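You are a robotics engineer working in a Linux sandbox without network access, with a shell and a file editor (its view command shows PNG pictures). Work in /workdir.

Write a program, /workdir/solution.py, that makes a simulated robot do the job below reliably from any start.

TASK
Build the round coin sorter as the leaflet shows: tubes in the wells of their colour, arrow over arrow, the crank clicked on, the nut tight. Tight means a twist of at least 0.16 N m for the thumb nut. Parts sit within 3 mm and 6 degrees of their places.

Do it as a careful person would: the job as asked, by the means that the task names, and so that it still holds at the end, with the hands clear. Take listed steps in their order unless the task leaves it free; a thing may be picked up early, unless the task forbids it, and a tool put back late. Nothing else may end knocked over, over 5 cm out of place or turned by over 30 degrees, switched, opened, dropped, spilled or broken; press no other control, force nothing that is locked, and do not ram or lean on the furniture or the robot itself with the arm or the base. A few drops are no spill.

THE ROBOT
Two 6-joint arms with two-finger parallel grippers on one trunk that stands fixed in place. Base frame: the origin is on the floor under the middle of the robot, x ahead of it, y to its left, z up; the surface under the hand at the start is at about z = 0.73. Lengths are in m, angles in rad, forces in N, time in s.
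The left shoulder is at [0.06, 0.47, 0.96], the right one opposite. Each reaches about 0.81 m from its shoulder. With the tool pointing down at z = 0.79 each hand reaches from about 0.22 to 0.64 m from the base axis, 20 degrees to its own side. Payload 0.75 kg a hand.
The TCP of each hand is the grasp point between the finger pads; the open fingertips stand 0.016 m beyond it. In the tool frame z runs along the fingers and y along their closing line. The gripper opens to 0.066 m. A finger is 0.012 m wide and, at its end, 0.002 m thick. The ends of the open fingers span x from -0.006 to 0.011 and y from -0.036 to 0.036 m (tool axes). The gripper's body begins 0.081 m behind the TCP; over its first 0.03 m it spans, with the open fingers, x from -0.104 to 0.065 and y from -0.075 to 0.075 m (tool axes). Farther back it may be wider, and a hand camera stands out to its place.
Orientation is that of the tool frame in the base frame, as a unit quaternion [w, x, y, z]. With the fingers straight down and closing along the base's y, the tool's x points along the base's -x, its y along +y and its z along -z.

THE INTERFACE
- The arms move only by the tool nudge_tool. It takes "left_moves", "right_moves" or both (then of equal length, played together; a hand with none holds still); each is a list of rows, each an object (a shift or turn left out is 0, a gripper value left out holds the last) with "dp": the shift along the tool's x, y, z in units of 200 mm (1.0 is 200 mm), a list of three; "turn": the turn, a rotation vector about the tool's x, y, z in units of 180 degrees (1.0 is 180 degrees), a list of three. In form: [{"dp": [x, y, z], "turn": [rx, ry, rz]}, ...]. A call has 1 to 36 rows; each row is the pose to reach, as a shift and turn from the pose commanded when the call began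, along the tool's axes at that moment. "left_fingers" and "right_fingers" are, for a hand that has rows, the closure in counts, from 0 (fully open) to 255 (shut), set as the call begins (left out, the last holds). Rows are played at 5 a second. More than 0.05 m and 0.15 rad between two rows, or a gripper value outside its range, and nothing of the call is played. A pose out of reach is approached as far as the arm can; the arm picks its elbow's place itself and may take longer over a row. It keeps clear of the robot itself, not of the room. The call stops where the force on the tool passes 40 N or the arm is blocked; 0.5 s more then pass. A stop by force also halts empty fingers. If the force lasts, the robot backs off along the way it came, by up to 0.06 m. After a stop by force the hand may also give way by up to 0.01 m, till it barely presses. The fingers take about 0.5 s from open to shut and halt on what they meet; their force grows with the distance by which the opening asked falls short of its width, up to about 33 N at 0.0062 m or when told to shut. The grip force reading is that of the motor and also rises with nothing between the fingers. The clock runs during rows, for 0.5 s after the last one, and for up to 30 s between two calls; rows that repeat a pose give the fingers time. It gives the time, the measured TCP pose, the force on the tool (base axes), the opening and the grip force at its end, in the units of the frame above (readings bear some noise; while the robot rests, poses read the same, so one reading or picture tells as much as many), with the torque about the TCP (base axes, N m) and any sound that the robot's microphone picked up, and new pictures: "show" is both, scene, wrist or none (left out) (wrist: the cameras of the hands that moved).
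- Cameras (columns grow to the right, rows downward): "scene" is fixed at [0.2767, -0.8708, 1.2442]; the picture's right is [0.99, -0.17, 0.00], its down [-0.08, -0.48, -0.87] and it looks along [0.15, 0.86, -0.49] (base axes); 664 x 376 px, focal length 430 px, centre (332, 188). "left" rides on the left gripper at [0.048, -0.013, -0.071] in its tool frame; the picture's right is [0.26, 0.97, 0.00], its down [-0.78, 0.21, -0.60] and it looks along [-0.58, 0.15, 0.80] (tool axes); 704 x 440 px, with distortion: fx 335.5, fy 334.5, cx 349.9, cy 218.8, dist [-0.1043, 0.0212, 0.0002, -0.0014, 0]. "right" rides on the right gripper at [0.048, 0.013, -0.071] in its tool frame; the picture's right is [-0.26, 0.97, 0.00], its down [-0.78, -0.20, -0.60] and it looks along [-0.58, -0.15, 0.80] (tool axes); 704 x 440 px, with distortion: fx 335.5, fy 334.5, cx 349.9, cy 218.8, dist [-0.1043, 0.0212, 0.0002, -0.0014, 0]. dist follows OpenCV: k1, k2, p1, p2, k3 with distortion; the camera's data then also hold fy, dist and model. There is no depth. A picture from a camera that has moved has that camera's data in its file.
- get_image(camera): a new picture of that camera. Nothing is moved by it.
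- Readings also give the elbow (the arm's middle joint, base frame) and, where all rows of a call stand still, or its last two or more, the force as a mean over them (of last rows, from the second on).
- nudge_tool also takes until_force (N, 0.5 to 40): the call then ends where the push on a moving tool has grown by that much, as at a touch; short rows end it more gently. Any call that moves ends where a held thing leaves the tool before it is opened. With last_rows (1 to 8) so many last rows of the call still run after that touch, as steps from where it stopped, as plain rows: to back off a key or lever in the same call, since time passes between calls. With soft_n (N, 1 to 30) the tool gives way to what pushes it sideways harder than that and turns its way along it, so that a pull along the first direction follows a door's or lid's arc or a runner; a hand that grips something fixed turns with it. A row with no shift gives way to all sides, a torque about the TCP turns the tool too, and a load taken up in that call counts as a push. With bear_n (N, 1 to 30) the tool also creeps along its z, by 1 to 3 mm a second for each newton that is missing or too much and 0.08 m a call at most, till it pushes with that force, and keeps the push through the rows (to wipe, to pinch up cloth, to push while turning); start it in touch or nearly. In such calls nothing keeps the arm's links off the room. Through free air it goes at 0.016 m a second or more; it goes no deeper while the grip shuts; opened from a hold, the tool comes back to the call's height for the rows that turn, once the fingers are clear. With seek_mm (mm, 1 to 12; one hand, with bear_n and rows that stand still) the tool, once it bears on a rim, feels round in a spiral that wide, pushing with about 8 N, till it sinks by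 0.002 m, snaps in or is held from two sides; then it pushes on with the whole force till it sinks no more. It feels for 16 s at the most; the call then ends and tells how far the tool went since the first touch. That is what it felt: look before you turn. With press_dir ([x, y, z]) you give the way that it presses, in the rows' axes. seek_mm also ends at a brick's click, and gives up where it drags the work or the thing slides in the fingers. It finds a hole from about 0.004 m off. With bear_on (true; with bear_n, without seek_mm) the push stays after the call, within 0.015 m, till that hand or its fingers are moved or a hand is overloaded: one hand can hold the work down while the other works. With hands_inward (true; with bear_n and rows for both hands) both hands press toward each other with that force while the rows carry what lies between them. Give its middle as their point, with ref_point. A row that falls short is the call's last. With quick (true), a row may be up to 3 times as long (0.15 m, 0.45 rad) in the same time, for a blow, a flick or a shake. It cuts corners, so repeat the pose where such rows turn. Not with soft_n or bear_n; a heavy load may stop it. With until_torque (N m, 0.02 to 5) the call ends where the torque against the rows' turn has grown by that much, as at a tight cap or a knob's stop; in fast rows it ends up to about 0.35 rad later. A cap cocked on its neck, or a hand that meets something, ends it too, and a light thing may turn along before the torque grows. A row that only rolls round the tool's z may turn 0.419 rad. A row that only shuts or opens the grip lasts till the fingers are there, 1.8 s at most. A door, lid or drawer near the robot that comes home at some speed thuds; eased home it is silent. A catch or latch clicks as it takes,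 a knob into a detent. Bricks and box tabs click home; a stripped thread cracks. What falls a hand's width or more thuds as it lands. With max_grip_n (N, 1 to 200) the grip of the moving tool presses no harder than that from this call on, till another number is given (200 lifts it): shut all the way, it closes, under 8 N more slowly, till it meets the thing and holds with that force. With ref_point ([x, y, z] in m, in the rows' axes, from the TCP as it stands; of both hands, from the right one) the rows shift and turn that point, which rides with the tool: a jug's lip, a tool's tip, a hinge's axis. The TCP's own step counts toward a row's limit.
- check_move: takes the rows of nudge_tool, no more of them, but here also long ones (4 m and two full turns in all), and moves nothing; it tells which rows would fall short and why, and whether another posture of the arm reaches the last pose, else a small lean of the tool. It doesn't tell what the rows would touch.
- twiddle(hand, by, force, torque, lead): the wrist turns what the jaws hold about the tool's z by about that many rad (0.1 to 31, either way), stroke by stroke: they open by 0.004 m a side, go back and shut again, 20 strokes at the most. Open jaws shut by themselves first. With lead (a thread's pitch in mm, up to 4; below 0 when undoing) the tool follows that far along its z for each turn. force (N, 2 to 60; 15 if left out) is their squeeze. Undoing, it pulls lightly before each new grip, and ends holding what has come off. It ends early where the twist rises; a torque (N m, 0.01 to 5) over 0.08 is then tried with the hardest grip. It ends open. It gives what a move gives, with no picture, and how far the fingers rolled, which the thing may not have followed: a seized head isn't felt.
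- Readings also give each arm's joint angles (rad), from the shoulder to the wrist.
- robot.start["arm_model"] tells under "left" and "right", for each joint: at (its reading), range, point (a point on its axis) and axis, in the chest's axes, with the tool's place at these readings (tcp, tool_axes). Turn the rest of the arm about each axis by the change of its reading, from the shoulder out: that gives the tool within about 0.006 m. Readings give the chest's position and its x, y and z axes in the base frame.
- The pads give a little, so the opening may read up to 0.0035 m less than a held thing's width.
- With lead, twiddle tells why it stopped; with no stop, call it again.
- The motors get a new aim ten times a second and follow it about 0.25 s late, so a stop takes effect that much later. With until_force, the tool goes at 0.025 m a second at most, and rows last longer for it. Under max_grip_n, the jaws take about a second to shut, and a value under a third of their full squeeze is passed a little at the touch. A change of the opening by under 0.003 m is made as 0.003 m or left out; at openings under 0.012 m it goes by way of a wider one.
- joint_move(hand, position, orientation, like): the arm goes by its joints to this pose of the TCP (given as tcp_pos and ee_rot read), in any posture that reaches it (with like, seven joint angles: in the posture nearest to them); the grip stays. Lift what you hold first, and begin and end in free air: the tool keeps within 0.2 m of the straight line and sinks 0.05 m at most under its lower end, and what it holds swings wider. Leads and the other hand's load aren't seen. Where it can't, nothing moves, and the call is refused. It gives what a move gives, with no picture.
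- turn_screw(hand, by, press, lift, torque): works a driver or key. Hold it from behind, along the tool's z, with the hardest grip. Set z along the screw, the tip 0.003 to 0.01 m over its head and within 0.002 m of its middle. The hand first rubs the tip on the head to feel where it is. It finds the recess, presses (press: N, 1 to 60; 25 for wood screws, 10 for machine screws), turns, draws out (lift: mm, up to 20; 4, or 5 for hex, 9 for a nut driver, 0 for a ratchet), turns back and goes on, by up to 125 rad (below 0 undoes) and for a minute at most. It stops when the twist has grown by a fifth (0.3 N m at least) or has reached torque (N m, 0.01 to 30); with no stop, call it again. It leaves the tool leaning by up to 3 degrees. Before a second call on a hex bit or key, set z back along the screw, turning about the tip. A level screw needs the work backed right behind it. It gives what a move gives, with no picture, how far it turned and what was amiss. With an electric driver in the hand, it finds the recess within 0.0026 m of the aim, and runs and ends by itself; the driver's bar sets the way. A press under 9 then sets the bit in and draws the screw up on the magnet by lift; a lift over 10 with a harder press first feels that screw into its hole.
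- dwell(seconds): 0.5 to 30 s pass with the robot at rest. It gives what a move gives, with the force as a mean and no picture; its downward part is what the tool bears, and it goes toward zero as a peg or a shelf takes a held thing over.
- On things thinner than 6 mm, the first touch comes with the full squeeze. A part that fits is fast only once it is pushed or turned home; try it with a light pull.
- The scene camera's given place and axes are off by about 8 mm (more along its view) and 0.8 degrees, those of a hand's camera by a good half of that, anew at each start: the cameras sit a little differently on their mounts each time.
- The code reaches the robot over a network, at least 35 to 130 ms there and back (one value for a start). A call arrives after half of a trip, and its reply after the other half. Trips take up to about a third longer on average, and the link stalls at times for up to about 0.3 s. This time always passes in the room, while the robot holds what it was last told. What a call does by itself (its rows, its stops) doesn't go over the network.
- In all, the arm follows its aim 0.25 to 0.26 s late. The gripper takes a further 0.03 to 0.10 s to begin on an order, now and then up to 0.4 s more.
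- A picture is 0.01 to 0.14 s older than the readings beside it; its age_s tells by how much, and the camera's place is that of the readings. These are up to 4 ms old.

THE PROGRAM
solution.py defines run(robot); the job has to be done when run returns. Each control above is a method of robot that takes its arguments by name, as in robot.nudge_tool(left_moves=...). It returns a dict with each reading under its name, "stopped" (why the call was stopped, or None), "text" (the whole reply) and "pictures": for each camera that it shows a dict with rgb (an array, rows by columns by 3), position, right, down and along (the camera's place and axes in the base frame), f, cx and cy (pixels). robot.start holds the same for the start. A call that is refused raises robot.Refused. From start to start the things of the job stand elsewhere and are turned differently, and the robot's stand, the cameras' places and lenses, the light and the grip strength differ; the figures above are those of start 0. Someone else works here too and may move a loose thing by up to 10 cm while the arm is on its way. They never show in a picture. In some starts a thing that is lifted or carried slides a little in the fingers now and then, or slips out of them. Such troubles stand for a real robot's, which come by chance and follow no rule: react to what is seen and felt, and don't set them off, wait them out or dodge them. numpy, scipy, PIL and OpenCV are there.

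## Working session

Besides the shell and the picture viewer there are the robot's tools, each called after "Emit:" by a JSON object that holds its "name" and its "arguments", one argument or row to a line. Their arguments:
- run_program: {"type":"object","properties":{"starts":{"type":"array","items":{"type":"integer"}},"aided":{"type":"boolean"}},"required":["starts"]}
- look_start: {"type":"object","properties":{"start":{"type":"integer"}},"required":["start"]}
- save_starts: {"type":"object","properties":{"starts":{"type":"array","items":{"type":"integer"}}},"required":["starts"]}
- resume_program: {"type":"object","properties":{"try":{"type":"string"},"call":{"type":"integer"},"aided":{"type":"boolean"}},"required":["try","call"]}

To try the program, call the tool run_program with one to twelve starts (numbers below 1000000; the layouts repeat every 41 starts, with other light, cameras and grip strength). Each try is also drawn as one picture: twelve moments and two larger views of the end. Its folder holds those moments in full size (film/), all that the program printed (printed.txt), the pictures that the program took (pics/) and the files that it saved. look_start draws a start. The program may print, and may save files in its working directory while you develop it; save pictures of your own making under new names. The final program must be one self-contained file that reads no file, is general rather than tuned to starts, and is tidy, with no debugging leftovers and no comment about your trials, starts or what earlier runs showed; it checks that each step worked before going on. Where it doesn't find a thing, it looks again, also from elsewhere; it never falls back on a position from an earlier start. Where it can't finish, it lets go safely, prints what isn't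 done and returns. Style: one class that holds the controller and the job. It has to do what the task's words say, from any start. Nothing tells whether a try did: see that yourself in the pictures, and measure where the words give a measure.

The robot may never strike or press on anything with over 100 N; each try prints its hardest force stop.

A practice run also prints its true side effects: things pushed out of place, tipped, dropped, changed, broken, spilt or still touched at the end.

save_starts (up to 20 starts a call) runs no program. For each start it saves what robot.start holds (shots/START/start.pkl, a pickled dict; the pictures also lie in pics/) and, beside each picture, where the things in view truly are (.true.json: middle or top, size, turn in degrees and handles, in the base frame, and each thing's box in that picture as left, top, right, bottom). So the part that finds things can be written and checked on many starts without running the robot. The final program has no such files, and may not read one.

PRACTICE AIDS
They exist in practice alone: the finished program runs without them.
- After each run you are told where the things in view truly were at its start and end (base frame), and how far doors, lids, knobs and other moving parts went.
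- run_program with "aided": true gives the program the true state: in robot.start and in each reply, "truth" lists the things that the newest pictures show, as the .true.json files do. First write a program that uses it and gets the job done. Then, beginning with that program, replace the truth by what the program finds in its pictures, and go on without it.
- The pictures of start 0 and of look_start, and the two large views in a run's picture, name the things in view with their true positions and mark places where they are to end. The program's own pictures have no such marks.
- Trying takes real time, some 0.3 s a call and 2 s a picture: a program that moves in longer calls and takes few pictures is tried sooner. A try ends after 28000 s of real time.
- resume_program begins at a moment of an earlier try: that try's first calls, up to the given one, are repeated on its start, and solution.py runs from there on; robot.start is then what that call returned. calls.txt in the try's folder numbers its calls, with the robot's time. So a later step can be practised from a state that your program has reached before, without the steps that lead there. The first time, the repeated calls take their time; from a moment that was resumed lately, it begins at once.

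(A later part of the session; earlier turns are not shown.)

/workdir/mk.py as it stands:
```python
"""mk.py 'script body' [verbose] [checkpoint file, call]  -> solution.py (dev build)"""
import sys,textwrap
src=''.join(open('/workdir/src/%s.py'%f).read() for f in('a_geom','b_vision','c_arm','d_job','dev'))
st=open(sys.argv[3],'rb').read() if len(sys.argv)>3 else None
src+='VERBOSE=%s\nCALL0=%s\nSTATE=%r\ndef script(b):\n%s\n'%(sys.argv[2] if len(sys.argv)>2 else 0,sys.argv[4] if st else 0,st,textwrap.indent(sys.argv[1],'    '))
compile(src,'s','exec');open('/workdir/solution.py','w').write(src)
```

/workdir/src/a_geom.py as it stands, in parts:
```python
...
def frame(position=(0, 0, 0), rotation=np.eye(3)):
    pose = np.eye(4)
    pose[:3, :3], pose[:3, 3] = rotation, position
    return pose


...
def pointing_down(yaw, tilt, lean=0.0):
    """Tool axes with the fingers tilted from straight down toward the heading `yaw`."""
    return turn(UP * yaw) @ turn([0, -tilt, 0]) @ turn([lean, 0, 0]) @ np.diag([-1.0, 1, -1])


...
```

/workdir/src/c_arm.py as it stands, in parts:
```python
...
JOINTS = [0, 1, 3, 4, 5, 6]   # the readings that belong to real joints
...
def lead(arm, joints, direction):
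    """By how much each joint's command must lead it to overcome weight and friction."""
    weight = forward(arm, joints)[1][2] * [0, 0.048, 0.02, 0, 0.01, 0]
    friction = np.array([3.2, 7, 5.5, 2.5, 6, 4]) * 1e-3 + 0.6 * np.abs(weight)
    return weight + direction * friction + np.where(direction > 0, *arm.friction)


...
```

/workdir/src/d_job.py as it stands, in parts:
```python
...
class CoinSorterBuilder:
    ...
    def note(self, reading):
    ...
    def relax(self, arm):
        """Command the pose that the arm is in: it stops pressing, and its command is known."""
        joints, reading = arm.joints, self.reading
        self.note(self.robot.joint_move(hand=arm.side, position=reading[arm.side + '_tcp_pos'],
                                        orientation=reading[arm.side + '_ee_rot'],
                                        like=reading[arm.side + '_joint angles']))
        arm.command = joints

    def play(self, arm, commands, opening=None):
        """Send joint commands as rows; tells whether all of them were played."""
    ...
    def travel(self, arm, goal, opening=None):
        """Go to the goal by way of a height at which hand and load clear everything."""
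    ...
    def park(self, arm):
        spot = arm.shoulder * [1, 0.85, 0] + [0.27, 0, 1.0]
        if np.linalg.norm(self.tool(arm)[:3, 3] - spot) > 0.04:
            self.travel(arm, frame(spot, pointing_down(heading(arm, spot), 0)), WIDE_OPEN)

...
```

Emit:
{"name": "run_program", "arguments": {
  "starts": [0]
}}

```text
start 0: the program ran to its end; ended at 373 s after 206 calls; force stops 0; side effects: none; picture: runs/006_start0/film.png
truly, at the start (base frame, m): round coin sorter base middle [0.474, -0.06, 0.741], turned -90.0 degrees; five pence tube middle [0.4, 0.278, 0.771], turned -90.0 degrees; one penny tube middle [0.32, 0.344, 0.771], turned -90.0 degrees; twenty pence tube middle [0.4, 0.146, 0.771], turned -90.0 degrees; one pound tube middle [0.32, 0.212, 0.771], turned -90.0 degrees; ten pence tube middle [0.4, 0.344, 0.771], turned -90.0 degrees; two pence tube middle [0.32, 0.278, 0.771], turned -90.0 degrees; fifty pence tube middle [0.32, 0.146, 0.771], turned -90.0 degrees; two pound tube middle [0.4, 0.212, 0.771], turned -90.0 degrees; pillar middle [0.505, 0.2, 0.78], turned -90.0 degrees; pillar middle [0.57, 0.2, 0.78], turned -90.0 degrees; pillar middle [0.505, 0.14, 0.78], turned -90.0 degrees; pillar middle [0.57, 0.14, 0.78], turned -90.0 degrees; gauge plate middle [0.508, -0.288, 0.766], turned -90.0 degrees; hopper ring middle [0.334, -0.39, 0.746], turned -90.0 degrees; coin wheel middle [0.54, 0.307, 0.747], turned -90.0 degrees
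truly, at the end (base frame, m): round coin sorter base middle [0.346, -0.006, 0.741], turned -93.0 degrees; five pence tube middle [0.4, 0.278, 0.771], turned -90.0 degrees; twenty pence tube middle [0.4, 0.146, 0.771], turned -90.0 degrees; one pound tube middle [0.396, -0.028, 0.773], turned -102.0 degrees; ten pence tube middle [0.4, 0.344, 0.771], turned -90.0 degrees; two pence tube middle [0.32, 0.278, 0.771], turned -90.0 degrees; fifty pence tube middle [0.32, 0.146, 0.771], turned -90.0 degrees; two pound tube middle [0.4, 0.212, 0.771], turned -90.0 degrees; pillar middle [0.505, 0.2, 0.78], turned -90.0 degrees; pillar middle [0.57, 0.2, 0.78], turned -90.0 degrees; pillar middle [0.505, 0.14, 0.78], turned -90.0 degrees; pillar middle [0.57, 0.14, 0.78], turned -90.0 degrees; gauge plate middle [0.508, -0.288, 0.766], turned -90.0 degrees; hopper ring middle [0.334, -0.39, 0.746], turned -90.0 degrees; coin wheel middle [0.54, 0.307, 0.747], turned -90.0 degrees; collar middle [0.299, -0.248, 0.739], turned -90.0 degrees
[0.9 0.4 0.9] F [1.0, -0.8, -4.1]
[192 352]    settle 5 [1.  0.4 0.2] [ 0.  -0.2  0. ]
[193 354]       mv r 5 dq [  1  28  33   0 -61   1] miss [  0.6  -5.2   3.9  -1.1 -12.   -1. ] xyz [1.1 1.7 1.8] F [2.7, 3.4, 4.1]
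[193 354]    lower [1.2 1.8 1.8] [2.7, 3.4, 4.1] 0.0414
[194 356]       mv r 1 dq [ 0  0  0 -1 10  2] miss [ 0.2  4.1 -0.1  0.7 -5.4 -2.1] xyz [ 0.1  0.5 -2.2] F [1.5, 1.9, 2.7]
[194 356]    settle 1 [ 0.1  0.5 -0.5] [ 0.2 -0.4  0.1]
[195 357]   grasp purple tube True 28.5 29.6
[196 359]       mv r 4 dq [  0 -26 -18   0  45   0] miss [ 1.6  6.6 -4.1 -3.9  6.5  1. ] xyz [-0.7 -0.7 -2.5] F [3.0, 4.0, -7.5]
[197 361]       mv r 7 dq [ -2 -15  -2   4   9  60] miss [ -0.9   8.5 -16.2   0.1   8.5  -0.8] xyz [ 1.4  1.1 -0. ] F [1.3, 3.4, 5.1]
[198 361]   grip n108 s0.90 d[ 0.9  0.4 -0.1] r[ 0.6 -1.6 -0. ]
[198 361]   sorter n242 s0.95 d[-0.1  0.2 -0.1] r[0.1 0.  0. ]
[199 363]       mv r 2 dq [ -5  30 -32  14  28  -9] miss [-0.2 -1.9 -0.8  1.6  3.  -2.7] xyz [-0.2  0.   1.3] F [-12.9, -16.5, -0.5]
[200 364]       mv r 1 dq [ 0  0  0 -1 -1  2] miss [-0.2  1.4 -1.6  1.2  0.9  1.9] xyz [-0.1  0.1 -0.3] F [-5.2, -7.8, 2.2]
[200 364]    settle 1 [-0.2  0.2  1. ] [ 0.   0.1 -0.1]
[201 366]       mv r 4 dq [  0  12  11   0 -23  -1] miss [ 0.7 -0.2 -1.2 -2.2 -2.1 -0.4] xyz [0.5 0.6 0.5] F [-0.9, -1.0, 6.2]
[201 366]    lower [0.8 0.7 0.4] [-0.9, -1.0, 6.2] 0.0285
[202 368]       mv r 2 dq [  0   5  16   0 -21   0] miss [-0.3 -9.4 -7.1 -0.5  7.6  0.3] xyz [1.3 1.3 7.3] F [8.1, 9.6, 13.8]
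[202 368]    lower [1.8 1.8 7.3] [8.1, 9.6, 13.8] 0.0285
[204 371]       mv r 4 dq [  0 -42 -40   0  82   0] miss [-0.4  6.1 -5.7  2.   5.7  3.1] xyz [-0.3 -0.2 -1.7] F [0.0, -0.3, -6.5]
[205 373]       mv r 4 dq [  84 -266  266   -8  -22  -75] miss [-0.7  0.6 -5.4 -2.2 -2.9  2.1] xyz [1.7 1.2 1.3] F [10.4, 15.8, -2.7]
[206 373]   sorter n502 s0.97 d[ 0.2  0.3 -0.1] r[ 0.  0. -0.]
[206 373] INSPECT purple tube False [ 0.3 -0.  -4.7] [-0.3  0.3  0. ]
Traceback (most recent call last):
  File "solution.py", line 1150, in run
    try: script(b)
         ~~~~~~^^^
  File "solution.py", line 1158, in script
    for n in PARTS[:2]: b.mount(n)
                        ~~~~~~~^^^
  File "solution.py", line 1143, in mount
    s.check(name); super().mount(name)
                   ~~~~~~~~~~~~~^^^^^^
  File "solution.py", line 1050, in mount
    raise RuntimeError(f'the {name} could not be put in')
RuntimeError: the purple tube could not be put in
[206 373] == checkpoint end
real 371 s
```

```bash
cd /workdir; grep -v ' mv ' runs/006_start0/printed.txt | cut -c1-220 | head -120
```

```text
[5 8]   base right [485.2 -47.7 757.4] y3.0 l3.0
[7 14]   base right [462.3 -52.6 751.8] y2.5 l0.3
[9 18]   base right [466.  -53.7 752.2] y0.3 l0.2
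[11 23]   base right [466.9 -53.5 752.3] y0.6 l0.1
[13 26]   base right [467.3 -53.5 752.1] y0.6 l0.0
[13 26] cal right misfit 0.7 [-0.  -0.2 -0.   2.2  1.7  2.1] [-0.1 -2.1 -1.5] [-0.1  0.2  0. ] [-1.7  0.4 -1.1 -1.2] [-0.  -0.  -1.9] gains [ 98.  99. 103.] [467.1 -53.2 752. ] y0.6 l0.0
[15 30]   spot gauge plate [ 508.8 -281.4  734.2] y0.4 l0.0 
[15 30]   spot hopper ring [ 327.6 -384.8  733.8] y0.4 l0.0 
[15 30]   spot crank [ 371.5 -222.3  733.5] y0.5 l0.0 
[15 30]   spot collar [ 291.4 -243.   734.3] y0.0 l0.0 
[15 30]   spot thumb nut [ 509.5 -422.3  733.2] y0.0 l0.0 
[18 40]   base left [456.5 -66.1 747.7] y-3.3 l4.8
[20 46]   base left [479.  -61.4 753.4] y-0.4 l0.1
[22 50]   base left [477.  -59.4 752.5] y-0.5 l0.2
[24 54]   base left [477.1 -59.5 751.8] y-0.4 l0.2
[26 59]   base left [477.5 -59.4 751.7] y-0.5 l0.1
[26 59] cal left misfit 1.6 [ 1.7  0.5 -0.6 -5.1 -0.6  4.2] [-1.4  2.5 -2.8] [ 0.1  0.  -0.1] [-1.  -0.1  0.4 -0.6] [-2.1 -1.4 -1.3] gains [ 98.  98. 104.] [477.1 -59.5 752. ] y-0.5 l0.0
[28 64]   spot purple tube [321.3 213.  732.6] y0.0 l0.0 
[28 64]   spot green tube [401.5 145.7 731.9] y0.0 l0.0 
[28 64]   spot orange tube [322.4 345.8 733.3] y0.0 l0.0 
[28 64]   spot blue tube [402.5 278.7 732.2] y0.0 l0.0 
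[28 64]   spot yellow tube [401.6 212.3 732.6] y0.0 l0.0 
[28 64]   spot red tube [322.  279.5 733.1] y0.0 l0.0 
[28 64]   spot white tube [402.5 345.  733.2] y0.0 l0.0 
[28 64]   spot first pillar [505.4 200.  733.9] y0.0 l0.0 
[28 64]   spot second pillar [570.3 199.3 733.8] y0.0 l0.0 
[28 64]   spot third pillar [571.1 138.6 732.6] y0.0 l0.0 
[28 64]   spot fourth pillar [505.6 139.6 733.1] y0.0 l0.0 
[28 64]   spot coin wheel [541.3 306.5 733.9] y-0.5 l0.0 
[38 79]   spot teal tube [321.2 147.3 733.3] y0.0 l0.0 
[38 79] spot for base [349.1   0.5 752. ] y0.0 l0.0
[41 87]   sorter n565 s0.98 d[0.1 0.2 0.3] r[ 0. -0.  0.]
[41 87]   plan base right yaw 45 tilt 0 stretch 0.539 0.507
[45 92]    settle 2 [0.4 0.7 1.1] [ 0.1 -0.1 -0. ]
[46 94]    lower [-1.8 -0.9 -2.5] [-2.5, -3.9, 4.5] 0.0259
[50 99]    settle 4 [-0.4 -0.1  2.3] [-0.   0.4  0.1]
[51 101]   grasp base False 0.0 14.0
[55 106]   base right [477.1 -59.6 751.8] y-0.5 l0.1
[57 111]   sorter n557 s0.98 d[-0.2  0.  -0.1] r[0. 0. 0.]
[57 111]   plan base right yaw 45 tilt 0 stretch 0.539 0.507
[59 114]    settle 0 [ 0.2 -0.1  0.8] [-0.2 -0.1  0.3]
[60 116]    lower [0.2 0.4 0.1] [2.1, 1.3, 4.2] 0.0259
[60 116]    settle 0 [0.2 0.4 0.1] [-0.2 -0.1  0.2]
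[61 118]   grasp base True 15.9 14.0
[71 136]   base right [349.5  -4.2 752.3] y-3.6 l0.2
[73 140]   base right [349.6  -4.  752.1] y-3.6 l0.1
[75 145]   base right [349.5  -4.3 751.8] y-3.6 l0.1
[77 151]   base right [349.2  -3.9 752.4] y-3.6 l0.1
[79 157]   base right [349.6  -4.1 752.1] y-3.6 l0.1
[81 164]   base right [349.6  -4.  752.4] y-3.6 l0.1
[83 169]   base right [349.5  -3.5 752.3] y-3.6 l0.1
[83 169] cal right misfit 1.7 [-1.1  0.   0.2  2.2  1.6  2. ] [-0.2 -2.  -1. ] [-0.1  0.2  0. ] [ 2.7 14.2  7.2 -6.5] [ 2.1  1.7 -0.9] gains [ 99.  99. 103.] [349.7  -4.1 752. ] y-3.6 l0.0
[86 180]   base left [349.9  -5.7 752.6] y-3.6 l0.1
[88 186]   base left [348.6  -4.7 752.5] y-3.6 l0.1
[90 191]   base left [347.8  -4.4 752.1] y-3.6 l0.2
[92 198]   base left [347.5  -4.9 751.7] y-3.5 l0.0
[94 205]   base left [347.7  -4.5 752.1] y-3.6 l0.2
[96 211]   base left [348.1  -4.4 751.6] y-3.5 l0.1
[96 211] cal left misfit 2.5 [ 1.8  0.5 -0.2 -5.1 -0.6  4.4] [-1.4  2.1 -1.9] [ 0.   0.  -0.1] [ 1.9  8.2 -3.   2.9] [-2.  -0.5 -0.5] gains [ 98.  98. 104.] [348.   -4.4 752. ] y-3.5 l0.0
[96 211] == checkpoint purple tube
[96 211]   plan purple tube left yaw -50 tilt 8 stretch 0.342 0.574
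[98 217]   spot purple tube [319.9 213.8 732.5] y0.0 l0.0 [-1.4  0.8 -0.1]
[98 217]   plan purple tube left yaw -50 tilt 8 stretch 0.341 0.574
[101 221]    settle 2 [-0.5 -0.4 -1. ] [-0.  -0.2 -0.1]
[102 223]    lower [-0.6 -1.1  1.1] [2.5, -2.2, 5.6] 0.0422
[106 228]    settle 4 [ 0.1  0.4 -0.7] [-0.1 -0.4 -0.3]
[107 230]   grasp purple tube True 28.1 29.6
[110 236]   grip n108 s0.96 d[ 0.8 -0.   0. ] r[-0.2  0.2  0.1]
[110 236]   sorter n185 s0.99 d[ 0.2 -0.1  0.1] r[-0.  0. -0.]
[118 246]    settle 7 [-1.2  1.1 -2.1] [ 0.4  0.1 -0.1]
[119 248]    lower [ 0.6  0.5 -1.5] [-14.6, 18.3, 1.9] 0.0281
[120 249]    lower [ 1.3 -1.8  1.4] [-3.3, 5.1, 4.5] 0.0281
[124 254]   sorter n445 s0.99 d[0.1 0.2 0.1] r[-0.  0.  0.]
[124 254] INSPECT purple tube False [ 0.3  0.2 -4.8] [0.2 0.3 0. ]
[125 259]   plan purple tube right yaw 60 tilt 0 stretch 0.560 0.560
[127 264]   spot purple tube [395.3 -26.4 735.3] y0.0 l0.0 [ 0.   0.5 -0. ]
[127 264]   plan purple tube right yaw 50 tilt 0 stretch 0.560 0.560
[128 265]    settle 0 [-0.4 -0.  -0.8] [-0.2 -0.   0. ]
[129 267]    lower [0.5 1.2 3.7] [0.4, -0.8, 4.2] 0.0418
[136 276]    settle 7 [-2.6 -3.6 -1.1] [-0.9  0.5 -0.1]
[137 278]   grasp purple tube True 28.1 29.6
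[140 282]   grip n106 s0.90 d[ 0.5 -0.7 -0.6] r[-0.1 -0.   0.4]
[140 282]   sorter n242 s0.95 d[-0.2  0.1 -0.3] r[0. 0. 0.]
[148 293]    settle 7 [-0.7 -0.4  2.7] [-0.3  0.  -0.2]
[149 295]    lower [-0.4 -0.5  0.9] [-0.6, -0.2, 4.2] 0.0281
[150 296]    lower [-0.6 -0.6  0.1] [-4.3, -5.2, 3.2] 0.0281
[154 301]   sorter n505 s0.97 d[ 0.  -0.2  0.4] r[ 0. -0. -0.]
[154 301] INSPECT purple tube False [ 0.1 -0.4 -5. ] [-0.1  0.2 -0. ]
[154 301]   plan purple tube right yaw 60 tilt 0 stretch 0.560 0.560
[156 303]   spot purple tube [394.5 -27.6 735.4] y0.0 l0.0 [-0.4  0.   0.1]
[156 303]   plan purple tube right yaw 50 tilt 0 stretch 0.559 0.560
[158 306]    settle 1 [ 0.4  0.2 -0.6] [ 0.1  0.1 -0.2]
[159 308]    lower [1.1 1.2 1. ] [0.9, 2.9, 4.2] 0.0422
[166 317]    settle 7 [-0.7  0.3  0.5] [-0.2  0.2  0.3]
[167 319]   grasp purple tube True 28.5 29.6
[170 323]   grip n110 s0.95 d[-0.   1.2 -0.1] r[ 0.9 -0.3 -0.1]
[170 323]   sorter n239 s0.95 d[-0.2  0.2 -0.3] r[0.1 0.  0. ]
[178 334]    settle 7 [ 0.3 -0.4 -1.3] [ 0.   0.1 -0.1]
[179 335]    lower [-1.  -0.1  1.9] [3.5, 1.8, 4.2] 0.0285
[180 337]    lower [0.3 1.  7.1] [0.3, 0.8, 9.1] 0.0285
[184 342]   sorter n508 s0.97 d[ 0.2 -0.4  0.2] r[ 0.  0. -0.]
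[184 342] INSPECT purple tube False [ 0.5 -0.1 -5.1] [-0.2  0.   0. ]
[184 342]   plan purple tube right yaw 60 tilt 0 stretch 0.560 0.559
[186 344]   spot purple tube [394.7 -27.1 735.5] y0.0 l0.0 [-0.7  0.6  0.5]
[186 344]   plan purple tube right yaw 50 tilt 0 stretch 0.559 0.559
[192 352]    settle 5 [1.  0.4 0.2] [ 0.  -0.2  0. ]
[193 354]    lower [1.2 1.8 1.8] [2.7, 3.4, 4.1] 0.0414
[194 356]    settle 1 [ 0.1  0.5 -0.5] [ 0.2 -0.4  0.1]
[195 357]   grasp purple tube True 28.5 29.6
[198 361]   grip n108 s0.90 d[ 0.9  0.4 -0.1] r[ 0.6 -1.6 -0. ]
[198 361]   sorter n242 s0.95 d[-0.1  0.2 -0.1] r[0.1 0.  0. ]
[200 364]    settle 1 [-0.2  0.2  1. ] [ 0.   0.1 -0.1]
[201 366]    lower [0.8 0.7 0.4] [-0.9, -1.0, 6.2] 0.0285
[202 368]    lower [1.8 1.8 7.3] [8.1, 9.6, 13.8] 0.0285
[206 373]   sorter n502 s0.97 d[ 0.2  0.3 -0.1] r[ 0.  0. -0.]
[206 373] INSPECT purple tube False [ 0.3 -0.  -4.7] [-0.3  0.3  0. ]
Traceback (most recent call last):
  File "solution.py", line 1150, in run
    try: script(b)
         ~~~~~~^^^
```

View /workdir/runs/006_start0/film.png

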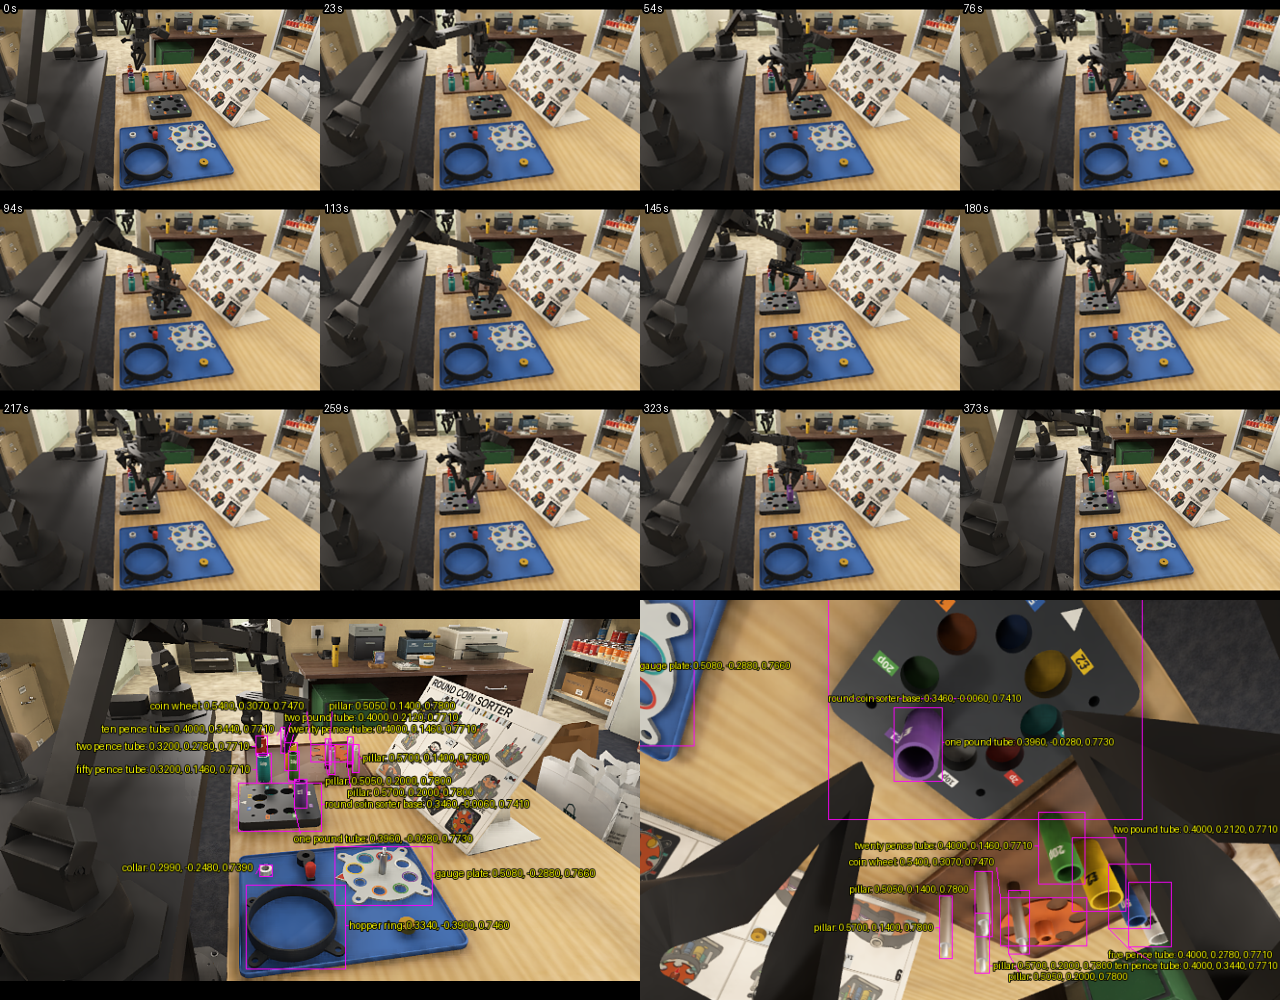

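```bash
cd /workdir; grep -E ' mv |settle|lower' runs/006_start0/printed.txt | cut -c1-170 | sed -n '1,12p;24,42p;62,125p' | sed 's/      mv//; s/  */ /g'
```

```text
[3 5] l 8 dq [-619 -359 577 2 -230 -873] miss [-2.7 -0.2 -1.1 3.8 -1.1 -0.9] xyz [ 0.5 -0.1 0.4] F [9.4, -4.4, 3.7]
[4 8] r 9 dq [ 8 155 -177 -2 -86 -868] miss [-0.7 3.9 -6.9 -0.6 -0.1 -1.3] xyz [1.3 1. 0.2] F [-6.7, -8.8, -0.2]
[6 14] r 9 dq [-170 170 -141 -37 31 -974] miss [ 0.4 -1.2 5.7 -1.5 4.2 -1.7] xyz [-1.5 -1.6 -1.1] F [-9.9, -9.8, 0.6]
[8 18] r 11 dq [ 77 -349 893 -48 -1038 966] miss [-1.9 -0.3 6.6 7.8 -4.2 -6.4] xyz [-0.9 -1.5 -1.6] F [3.5, 1.6, 5.2]
[10 23] r 11 dq [ 45 504 -1191 45 1173 885] miss [ 1.5 9.7 -17.9 -1.4 9. 3.1] xyz [ 0.4 1.4 -0.2] F [-17.4, -18.5, -3.3]
[12 26] r 9 dq [ -59 -107 291 1 -184 -933] miss [-1.6 -1.8 2.1 3. -4.1 2.5] xyz [0.5 0.1 0.4] F [15.5, 17.5, -1.1]
[14 30] r 9 dq [-172 -859 1002 -3 -139 67] miss [-0.7 0.9 -8.1 -8.3 -5.3 -2.4] xyz [3.8 0.7 2. ] F [8.8, 8.1, -0.1]
[16 36] r 5 dq [-395 -162 45 8 129 -95] miss [ 2.1 2.7 -1.7 2.8 -0.8 0.4] xyz [ 0.4 1.3 -0.3] F [1.4, 1.6, -7.2]
[17 40] l 13 dq [ 710 1048 -1327 -10 198 52] miss [ 1.1 -4.4 13.1 -1.6 -2.8 -1.6] xyz [-1.2 1.3 -1.6] F [-15.2, 22.8, -5.5]
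[19 46] l 9 dq [ 3 109 -8 72 -260 841] miss [-1.3 5. 9.8 -1.7 -3.2 3.9] xyz [-0.1 2.1 -6.4] F [-2.0, 2.9, 3.6]
[21 50] l 11 dq [ -59 -293 735 -2 -689 -917] miss [ 1.6 4.1 -1.3 -2.2 -2.3 3.6] xyz [-0.3 -0.7 -1.7] F [1.1, -4.0, 4.8]
[23 54] l 11 dq [ -78 269 -734 35 785 -975] miss [ 0.4 -1.1 -3.6 -2.2 2.6 0.8] xyz [ 0.3 -0.1 1.8] F [-19.9, 19.7, -3.3]
[44 91] r 1 dq [ 0 0 0 2 -7 3] miss [ 0.4 1. 5.5 -2.1 -3.6 6.1] xyz [-0.8 -1. -2. ] F [2.4, 1.0, 3.0]
[45 92] r 1 dq [ 0 -3 -7 1 7 -5] miss [ 0.5 -0.6 -2.8 -0.4 1.3 0.7] xyz [0.4 0.7 1.1] F [2.6, 3.2, -6.5]
[45 92] settle 2 [0.4 0.7 1.1] [ 0.1 -0.1 -0. ]
[46 94] r 3 dq [ 0 27 9 0 -36 0] miss [ 0.2 3.4 2.5 2.6 1.5 -1.5] xyz [-1.7 -0.8 -2.5] F [-2.5, -3.9, 4.5]
[46 94] lower [-1.8 -0.9 -2.5] [-2.5, -3.9, 4.5] 0.0259
[47 96] r 1 dq [ 0 0 0 -3 -9 2] miss [ 0.3 0.6 3.2 -1.1 -4.1 0.6] xyz [-0.2 -0.3 -1.2] F [4.8, 4.4, 2.7]
[48 97] r 1 dq [-1 -3 -9 2 15 -2] miss [ 0.3 -1.2 7.9 -0.4 -6.8 0. ] xyz [-0.8 -0.7 -1.4] F [-1.3, -0.8, -7.5]
[49 98] r 1 dq [ 0 0 0 0 -5 1] miss [ -0.9 0.1 -10.5 2.6 3.9 -2.8] xyz [2. 1.9 2.8] F [-0.3, 0.9, -4.8]
[50 99] r 1 dq [ 0 0 0 0 13 1] miss [-0.6 -1. -1.7 2.7 5.6 -2.8] xyz [-0.4 -0.1 1. ] F [5.2, 5.9, -6.5]
[50 99] settle 4 [-0.4 -0.1 2.3] [-0. 0.4 0.1]
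[53 104] r 4 dq [ 0 -59 -13 0 71 0] miss [ 0.3 -0.7 0.3 -1.5 -0.6 3.7] xyz [0.2 0. 0.3] F [0.0, -1.9, -6.7]
[54 106] r 6 dq [ 58 -373 171 -7 114 59] miss [ 0.5 -4.6 7.1 3.8 3.9 -4.7] xyz [-2.4 -1.2 0. ] F [11.5, 12.7, -0.1]
[56 111] r 4 dq [ -32 363 -355 1 73 -28] miss [ 2.5 -5.9 -1.9 0.7 -1.5 0. ] xyz [-0.2 2. 3.8] F [-14.5, -16.2, -1.3]
[58 113] r 3 dq [ -27 17 185 -1 -193 -24] miss [-2.1 3.2 -6.1 -4.3 0.3 -3.8] xyz [ 2.3 -0.4 -0. ] F [0.8, 3.0, 4.2]
[59 114] r 2 dq [ 2 36 17 4 -50 4] miss [ 1. -0.2 -2.5 -3.8 3.9 -1.8] xyz [ 0.2 -0.1 0.8] F [3.3, 2.6, 4.6]
[59 114] settle 0 [ 0.2 -0.1 0.8] [-0.2 -0.1 0.3]
[60 116] r 3 dq [ 0 30 4 0 -33 0] miss [ 0.6 1.5 -3.2 -0.7 1.8 2. ] xyz [0.2 0.4 0.1] F [2.1, 1.3, 4.2]
[60 116] lower [0.2 0.4 0.1] [2.1, 1.3, 4.2] 0.0259
[60 116] settle 0 [0.2 0.4 0.1] [-0.2 -0.1 0.2]
[95 211] l 12 dq [-157 -76 138 373 -24 651] miss [ 0.8 1. -1.6 -2.4 0.7 4.6] xyz [ 0.1 -0.1 -0.2] F [2.9, -3.7, 5.2]
[97 217] l 8 dq [ -75 -553 883 -339 -508 472] miss [-4. 4.9 -1.5 -5.1 3.5 7.9] xyz [ 1. 2. -1.5] F [3.7, -3.9, 3.5]
[99 218] l 2 dq [ 7 51 1 6 -59 -6] miss [ -3.9 -0.8 3.1 7.1 4.2 -10.6] xyz [-1. 1.7 -0.5] F [-0.9, 2.4, 4.1]
[100 220] l 1 dq [ 0 0 0 4 -10 -1] miss [ 4. 0.5 0. -3.1 -5.7 1.3] xyz [ 0. -1.5 -0. ] F [1.7, 0.1, 5.6]
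[101 221] l 1 dq [ 0 0 0 -8 5 11] miss [ 3.1 1.4 0.3 -3.7 -1.5 4. ] xyz [-0.5 -0.5 -0.6] F [2.0, -1.3, 2.0]
[101 221] settle 2 [-0.5 -0.4 -1. ] [-0. -0.2 -0.1]
[102 223] l 4 dq [ -2 61 16 3 -77 -5] miss [ 2.3 -4. 2. 3.1 -2.9 -4.6] xyz [-0.6 -1.1 1.1] F [2.5, -2.2, 5.6]
[102 223] lower [-0.6 -1.1 1.1] [2.5, -2.2, 5.6] 0.0422
[103 224] l 1 dq [ 0 0 0 -11 2 14] miss [ -1.4 1.1 1.5 11.8 -2.5 -13.1] xyz [-0.7 -0.4 -0.6] F [1.4, -2.2, 3.6]
[104 226] l 1 dq [ 0 0 0 -7 -1 8] miss [ 0.9 2.2 -0. -3.3 2.3 8.2] xyz [-0.6 0.6 -0.9] F [-1.9, 1.9, 4.2]
[105 227] l 1 dq [ 0 0 0 0 -4 -5] miss [-0.7 -0.1 0.2 2.8 -6.7 1.5] xyz [ 0.9 -0.9 0.2] F [0.1, -1.1, 4.6]
[106 228] l 1 dq [ 0 0 0 0 6 -4] miss [-1.2 0.4 0.9 0.9 -1. -6.4] xyz [ 0.1 0.4 -0.3] F [-0.2, -1.5, 1.2]
[106 228] settle 4 [ 0.1 0.4 -0.7] [-0.1 -0.4 -0.3]
[108 231] l 4 dq [ 0 -51 -13 -2 65 2] miss [-1.6 3.8 1.6 -0.5 8.1 -4.6] xyz [-1.6 2.4 -2. ] F [-1.0, 0.9, -8.6]
[109 236] l 15 dq [ 213 700 -1305 -28 593 170] miss [ 3.8 -7.9 26.8 2.2 -12.8 -4.6] xyz [-4.1 1.3 -3.5] F [5.3, -6.4, 4.6]
[111 238] l 2 dq [ -5 17 -21 1 -5 3] miss [ 2.3 9.7 -5.2 -0.1 6.6 -1.9] xyz [-1.8 0.3 -4.3] F [-15.0, 20.5, -0.2]
[112 239] l 1 dq [ -2 -10 5 0 -7 2] miss [ 0.6 7.3 -1.5 -1.3 3.5 3.8] xyz [-0.8 1. -4. ] F [-2.8, 3.0, -6.3]
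[113 240] l 1 dq [-1 -7 2 1 -3 -4] miss [-0.3 -4.2 5.2 -2.1 -7. 4.6] xyz [ 0.8 -0.1 1.1] F [15.8, -23.0, -0.6]
[114 241] l 1 dq [ 0 0 0 3 4 -5] miss [-0.4 -1.8 -0.3 -2.1 0.1 6.5] xyz [0.7 0.1 1.2] F [1.2, -2.1, -5.5]
[115 242] l 1 dq [ 0 0 0 3 2 -7] miss [-0.7 0. -2. -1.2 4. 6.2] xyz [0.4 0.6 0.5] F [-1.3, 0.3, -5.1]
[116 244] l 1 dq [ 1 6 -3 -1 -2 -5] miss [ 1.1 2.4 0. -2.1 5.2 0.2] xyz [-1. 1. -1.6] F [-11.8, 18.1, 0.1]
[117 245] l 1 dq [ 0 0 0 -1 -7 1] miss [ 0.5 -1. 2.3 0.2 4. -8.2] xyz [-1. 0.9 -0.3] F [-7.0, 10.1, 2.3]
[118 246] l 1 dq [ 0 0 0 -1 -6 9] miss [-0.1 3.2 -5. 1.7 9.5 -1.8] xyz [-0.8 0.7 -0.6] F [-12.5, 17.8, 1.0]
[118 246] settle 7 [-1.2 1.1 -2.1] [ 0.4 0.1 -0.1]
[119 248] l 3 dq [-1 17 -9 0 -8 -1] miss [-1.4 1.5 2.2 0.4 -3.7 -0.7] xyz [ 0.6 0.5 -1.5] F [-14.6, 18.3, 1.9]
[119 248] lower [ 0.6 0.5 -1.5] [-14.6, 18.3, 1.9] 0.0281
[120 249] l 2 dq [ 1 7 5 0 -12 1] miss [-0.7 -0.3 -3.5 1.5 -3.4 -2.1] xyz [ 1. -1.3 1.4] F [-3.3, 5.1, 4.5]
[120 249] lower [ 1.3 -1.8 1.4] [-3.3, 5.1, 4.5] 0.0281
[122 253] l 4 dq [ 0 -38 -45 0 83 -1] miss [ 2.4 1.8 9.3 -9.1 -1.7 9.3] xyz [-0.9 1.9 -4.1] F [-0.7, 2.5, -7.2]
[123 254] l 4 dq [ 49 -228 191 18 177 -29] miss [-1.2 2.4 -6.6 0.9 -1.9 -2.3] xyz [ 1.3 -1.3 0.7] F [13.6, -19.0, -1.4]
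[125 259] l 13 dq [-776 -943 1042 -1 -93 -29] miss [ 1.1 -3.1 -10.3 -4.7 12.4 -2.1] xyz [0.3 0.6 3.9] F [11.3, -4.5, 1.4]
[126 264] r 14 dq [ 673 1098 -1081 -1 8 -54] miss [ 1. 4.2 6.3 -0.8 -4.5 -0.1] xyz [-1.1 -0.7 -4.2] F [-12.4, -17.0, -0.2]
[128 265] r 2 dq [ 2 17 18 -5 -42 118] miss [ 1.4 2.3 -1.4 -2.3 1.8 1.8] xyz [-0.4 0. -0.8] F [-10.0, -16.2, 0.3]
[128 265] settle 0 [-0.4 -0. -0.8] [-0.2 -0. 0. ]
[129 267] r 5 dq [ -1 32 21 0 -54 0] miss [ 1.1 -1.2 -10.6 -1.5 10.2 1.3] xyz [0.5 1.2 3.7] F [0.4, -0.8, 4.2]
[129 267] lower [0.5 1.2 3.7] [0.4, -0.8, 4.2] 0.0418
[130 269] r 1 dq [ -2 -1 15 4 -15 -3] miss [ 2.5 4.1 3.1 -5. -3.4 4.4] xyz [-0.8 -0.4 -3.2] F [4.5, 6.7, 3.0]
[131 270] r 1 dq [-2 -4 -3 5 3 -4] miss [ 1.3 3.3 -14.4 2.8 11. 0.2] xyz [-0.1 1.9 2.3] F [-3.3, -4.2, -6.1]
[132 271] r 1 dq [ 0 0 0 -6 7 2] miss [-0.7 0.6 -1.8 -1.9 -4.1 -3.1] xyz [1.3 0.5 0.2] F [11.4, 14.3, -4.3]
[133 272] r 1 dq [0 0 0 4 6 2] miss [-0.1 -2.8 4.6 -2.8 -1.5 5. ] xyz [ 0.1 -0.8 0.2] F [12.0, 16.2, -4.3]
[134 274] r 1 dq [ -1 -1 12 5 -19 -6] miss [ 1. 0.2 -10.2 -1. 7.3 -3.3] xyz [0.6 1.4 2.8] F [10.4, 13.8, -1.7]
[135 275] r 1 dq [-1 0 10 1 -7 3] miss [ 1.1 0.8 -8.3 -1. 4.7 -3.1] xyz [0.5 1.3 1.9] F [12.3, 17.2, -2.7]
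[136 276] r 1 dq [ 0 0 0 -2 7 5] miss [-0.6 -2.1 14.8 1.3 1.5 0.9] xyz [-2.5 -3.5 -3. ] F [1.0, 2.2, -6.0]
[136 276] settle 7 [-2.6 -3.6 -1.1] [-0.9 0.5 -0.1]
[138 280] r 4 dq [ 0 -26 -19 0 45 0] miss [ -0.5 -2.6 13.3 0.4 -10.8 -1.9] xyz [-0.6 -1.1 -2.4] F [-1.4, -0.9, -7.4]
[139 282] r 7 dq [ 0 -9 -15 1 24 62] miss [-1.1 5.9 -5.4 4.2 4.7 1.3] xyz [-0.3 -0. -1.7] F [2.3, 2.9, 4.2]
[141 284] r 2 dq [ 3 7 9 -5 -20 -7] miss [-1.6 1.5 1.6 4. -0.7 -1.7] xyz [-0.2 -0.5 -1.3] F [-4.3, -8.3, 2.0]
[142 285] r 1 dq [ 0 0 0 -1 -2 -1] miss [ 1.2 2. -2.5 -1.3 -0.6 0.7] xyz [ 0. 0.7 -0.4] F [1.0, 2.4, 3.6]
[143 286] r 1 dq [ 0 0 0 -1 2 1] miss [-0.1 -0.7 6.5 -1.2 4.5 -3.3] xyz [-1.4 -2.3 -1.5] F [0.8, 0.6, 2.0]
[144 288] r 1 dq [ 1 -3 -6 0 -3 4] miss [ 1.1 2.6 3.2 -0.9 -7.6 -1.1] xyz [-0.2 0.5 -2.4] F [1.9, 1.0, -6.1]
[145 289] r 1 dq [ 0 0 0 -1 2 3] miss [ 0.7 -1.9 -1.5 0.1 -4.4 -2.7] xyz [0.6 1.5 1.5] F [2.3, 2.2, -6.0]
[146 290] r 1 dq [ 0 0 0 -2 8 4] miss [-0.5 -0.9 -2.8 -0.1 -3.1 -3.1] xyz [1.2 1. 1.3] F [1.7, 1.6, -6.3]
[147 292] r 1 dq [0 0 0 1 7 2] miss [ 0.1 -0.7 -4.9 -0.2 0. 1.7] xyz [0.9 1.2 1.8] F [1.4, 2.8, -6.2]
[148 293] r 1 dq [ 0 0 0 0 7 -2] miss [ 0.4 -1.2 0.9 0.4 2.5 3.5] xyz [-0.6 -0.3 0.4] F [1.3, 1.2, -4.8]
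[148 293] settle 7 [-0.7 -0.4 2.7] [-0.3 0. -0.2]
[149 295] r 4 dq [ -1 18 5 0 -24 0] miss [-0.8 -5.2 7.1 1.5 -2.9 -4.7] xyz [-0.3 -0.7 0.9] F [-0.6, -0.2, 4.2]
[149 295] lower [-0.4 -0.5 0.9] [-0.6, -0.2, 4.2] 0.0281
[150 296] r 2 dq [ 0 13 2 0 -15 0] miss [-0.2 -1.6 2.9 0.9 0.5 -1.7] xyz [-0.4 -0.5 0.1] F [-4.3, -5.2, 3.2]
[150 296] lower [-0.6 -0.6 0.1] [-4.3, -5.2, 3.2] 0.0281
[152 299] r 4 dq [ 0 -43 -38 0 81 -1] miss [-1. 0.8 2.2 0.8 -3.2 -2.3] xyz [ 0.3 -0.3 -1.1] F [-0.9, 0.4, -6.3]
[153 301] r 4 dq [ 78 -250 232 7 -7 -74] miss [-2.5 0.3 5.8 2.1 -2.4 -4.7] xyz [ 0.2 -1.3 -1.8] F [10.6, 17.0, 0.2]
[155 303] r 4 dq [ -78 241 -251 -1 10 -92] miss [ 0.8 -7.1 8.9 -1.9 0.3 3.4] xyz [-1. -1.3 1.3] F [-5.4, -6.2, 3.9]
[157 305] r 2 dq [ 0 23 26 1 -54 111] miss [-2.1 0.8 -2.6 -0.4 3.4 0.7] xyz [ 0.9 -0.8 0.3] F [0.1, 0.3, 3.8]
[158 306] r 1 dq [ 0 0 0 6 0 -4] miss [ 0.5 1.7 -0.2 -2.4 -2.9 3.8] xyz [ 0.4 0.2 -0.9] F [0.8, 2.9, 4.1]
```

```bash
cd /workdir; cat > /tmp/s.txt <<'E'
a=b.arms[0]; D=[]
def rec(tag):
    r=b.reading; D.append(dict(tag=tag,t=r['t'],qc=a.command.copy(),q=a.joints.copy(),ja=np.array(r['right_joint angles'])[JOINTS],F=r['right_contact_force'],T=r['right_wrist_torque'],p=r['right_tcp_pos']))
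for x in b.arms: b.relax(x)
b.park(b.arms[1])
b.travel(a,frame((.385,-.03,.86),pointing_down(.9,.1)))
rec('arrive')
for i in range(5): b.play(a,[a.command]); rec('hold')
for i in range(3): b.note(b.robot.dwell(seconds=1.5)); rec('dwell')
st=np.array([.8,3,2,.8,1.2,1])*1e-3
for s,n in((1,22),(-1,30),(1,26)):
    for i in range(n): b.play(a,[a.command+s*st]); rec('ramp%+d'%s)
    for i in range(2): b.play(a,[a.command]); rec('hold')
q=a.joints.copy(); mid=lead(a,q,np.zeros(6)); a.friction*=0; mid=lead(a,q,np.zeros(6)); half=lead(a,q,np.ones(6))-mid
rng=np.random.default_rng(0)
for kind in range(3):
  for k in range(7):
    b.play(a,[q+mid+half*2*rng.choice([-1,1],6)]*2); rec('kick')
    amp=[[1.6,-1.4,1.2,-1,.8,-.6,.3,0],[1.4,1.4,-1.25,-1.25,1.1,1.1,-.95,-.95,.8,.8,-.65,-.65,0],[3,-2.8,2.6,-2.3,2,-1.7,1.4,-1.1,.6,0]][kind]
    amp=[x*min(1,.022/.027) if kind==2 else x for x in amp]
    b.play(a,[q+mid+half*x for x in amp]); rec('dither%d'%kind)
pickle.dump(D,open('fr.pkl','wb'))
E
python3 mk.py "$(cat /tmp/s.txt)" 0
```

```text
(no output)
```

Emit:
{"name": "run_program", "arguments": {
  "starts": [0]
}}

```text
start 0: the program ran to its end; ended at 181 s after 138 calls; force stops 0; side effects: none; picture: runs/007_start0/film.png
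truly, at the start (base frame, m): round coin sorter base middle [0.474, -0.06, 0.741], turned -90.0 degrees; five pence tube middle [0.4, 0.278, 0.771], turned -90.0 degrees; one penny tube middle [0.32, 0.344, 0.771], turned -90.0 degrees; twenty pence tube middle [0.4, 0.146, 0.771], turned -90.0 degrees; one pound tube middle [0.32, 0.212, 0.771], turned -90.0 degrees; ten pence tube middle [0.4, 0.344, 0.771], turned -90.0 degrees; two pence tube middle [0.32, 0.278, 0.771], turned -90.0 degrees; fifty pence tube middle [0.32, 0.146, 0.771], turned -90.0 degrees; two pound tube middle [0.4, 0.212, 0.771], turned -90.0 degrees; pillar middle [0.505, 0.2, 0.78], turned -90.0 degrees; pillar middle [0.57, 0.2, 0.78], turned -90.0 degrees; pillar middle [0.505, 0.14, 0.78], turned -90.0 degrees; pillar middle [0.57, 0.14, 0.78], turned -90.0 degrees; gauge plate middle [0.508, -0.288, 0.766], turned -90.0 degrees; hopper ring middle [0.334, -0.39, 0.746], turned -90.0 degrees; coin wheel middle [0.54, 0.307, 0.747], turned -90.0 degrees
truly, at the end (base frame, m): round coin sorter base middle [0.474, -0.06, 0.741], turned -90.0 degrees; five pence tube middle [0.4, 0.278, 0.771], turned -90.0 degrees; one penny tube middle [0.32, 0.344, 0.771], turned -90.0 degrees; twenty pence tube middle [0.4, 0.146, 0.771], turned -90.0 degrees; one pound tube middle [0.32, 0.212, 0.771], turned -90.0 degrees; ten pence tube middle [0.4, 0.344, 0.771], turned -90.0 degrees; two pence tube middle [0.32, 0.278, 0.771], turned -90.0 degrees; fifty pence tube middle [0.32, 0.146, 0.771], turned -90.0 degrees; two pound tube middle [0.4, 0.212, 0.771], turned -90.0 degrees; pillar middle [0.505, 0.2, 0.78], turned -90.0 degrees; pillar middle [0.57, 0.2, 0.78], turned -90.0 degrees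; pillar middle [0.505, 0.14, 0.78], turned -90.0 degrees; pillar middle [0.57, 0.14, 0.78], turned -90.0 degrees; gauge plate middle [0.508, -0.288, 0.766], turned -90.0 degrees; hopper ring middle [0.334, -0.39, 0.746], turned -90.0 degrees; coin wheel middle [0.54, 0.307, 0.747], turned -90.0 degrees
[138 180] == checkpoint end
real 147 s
```

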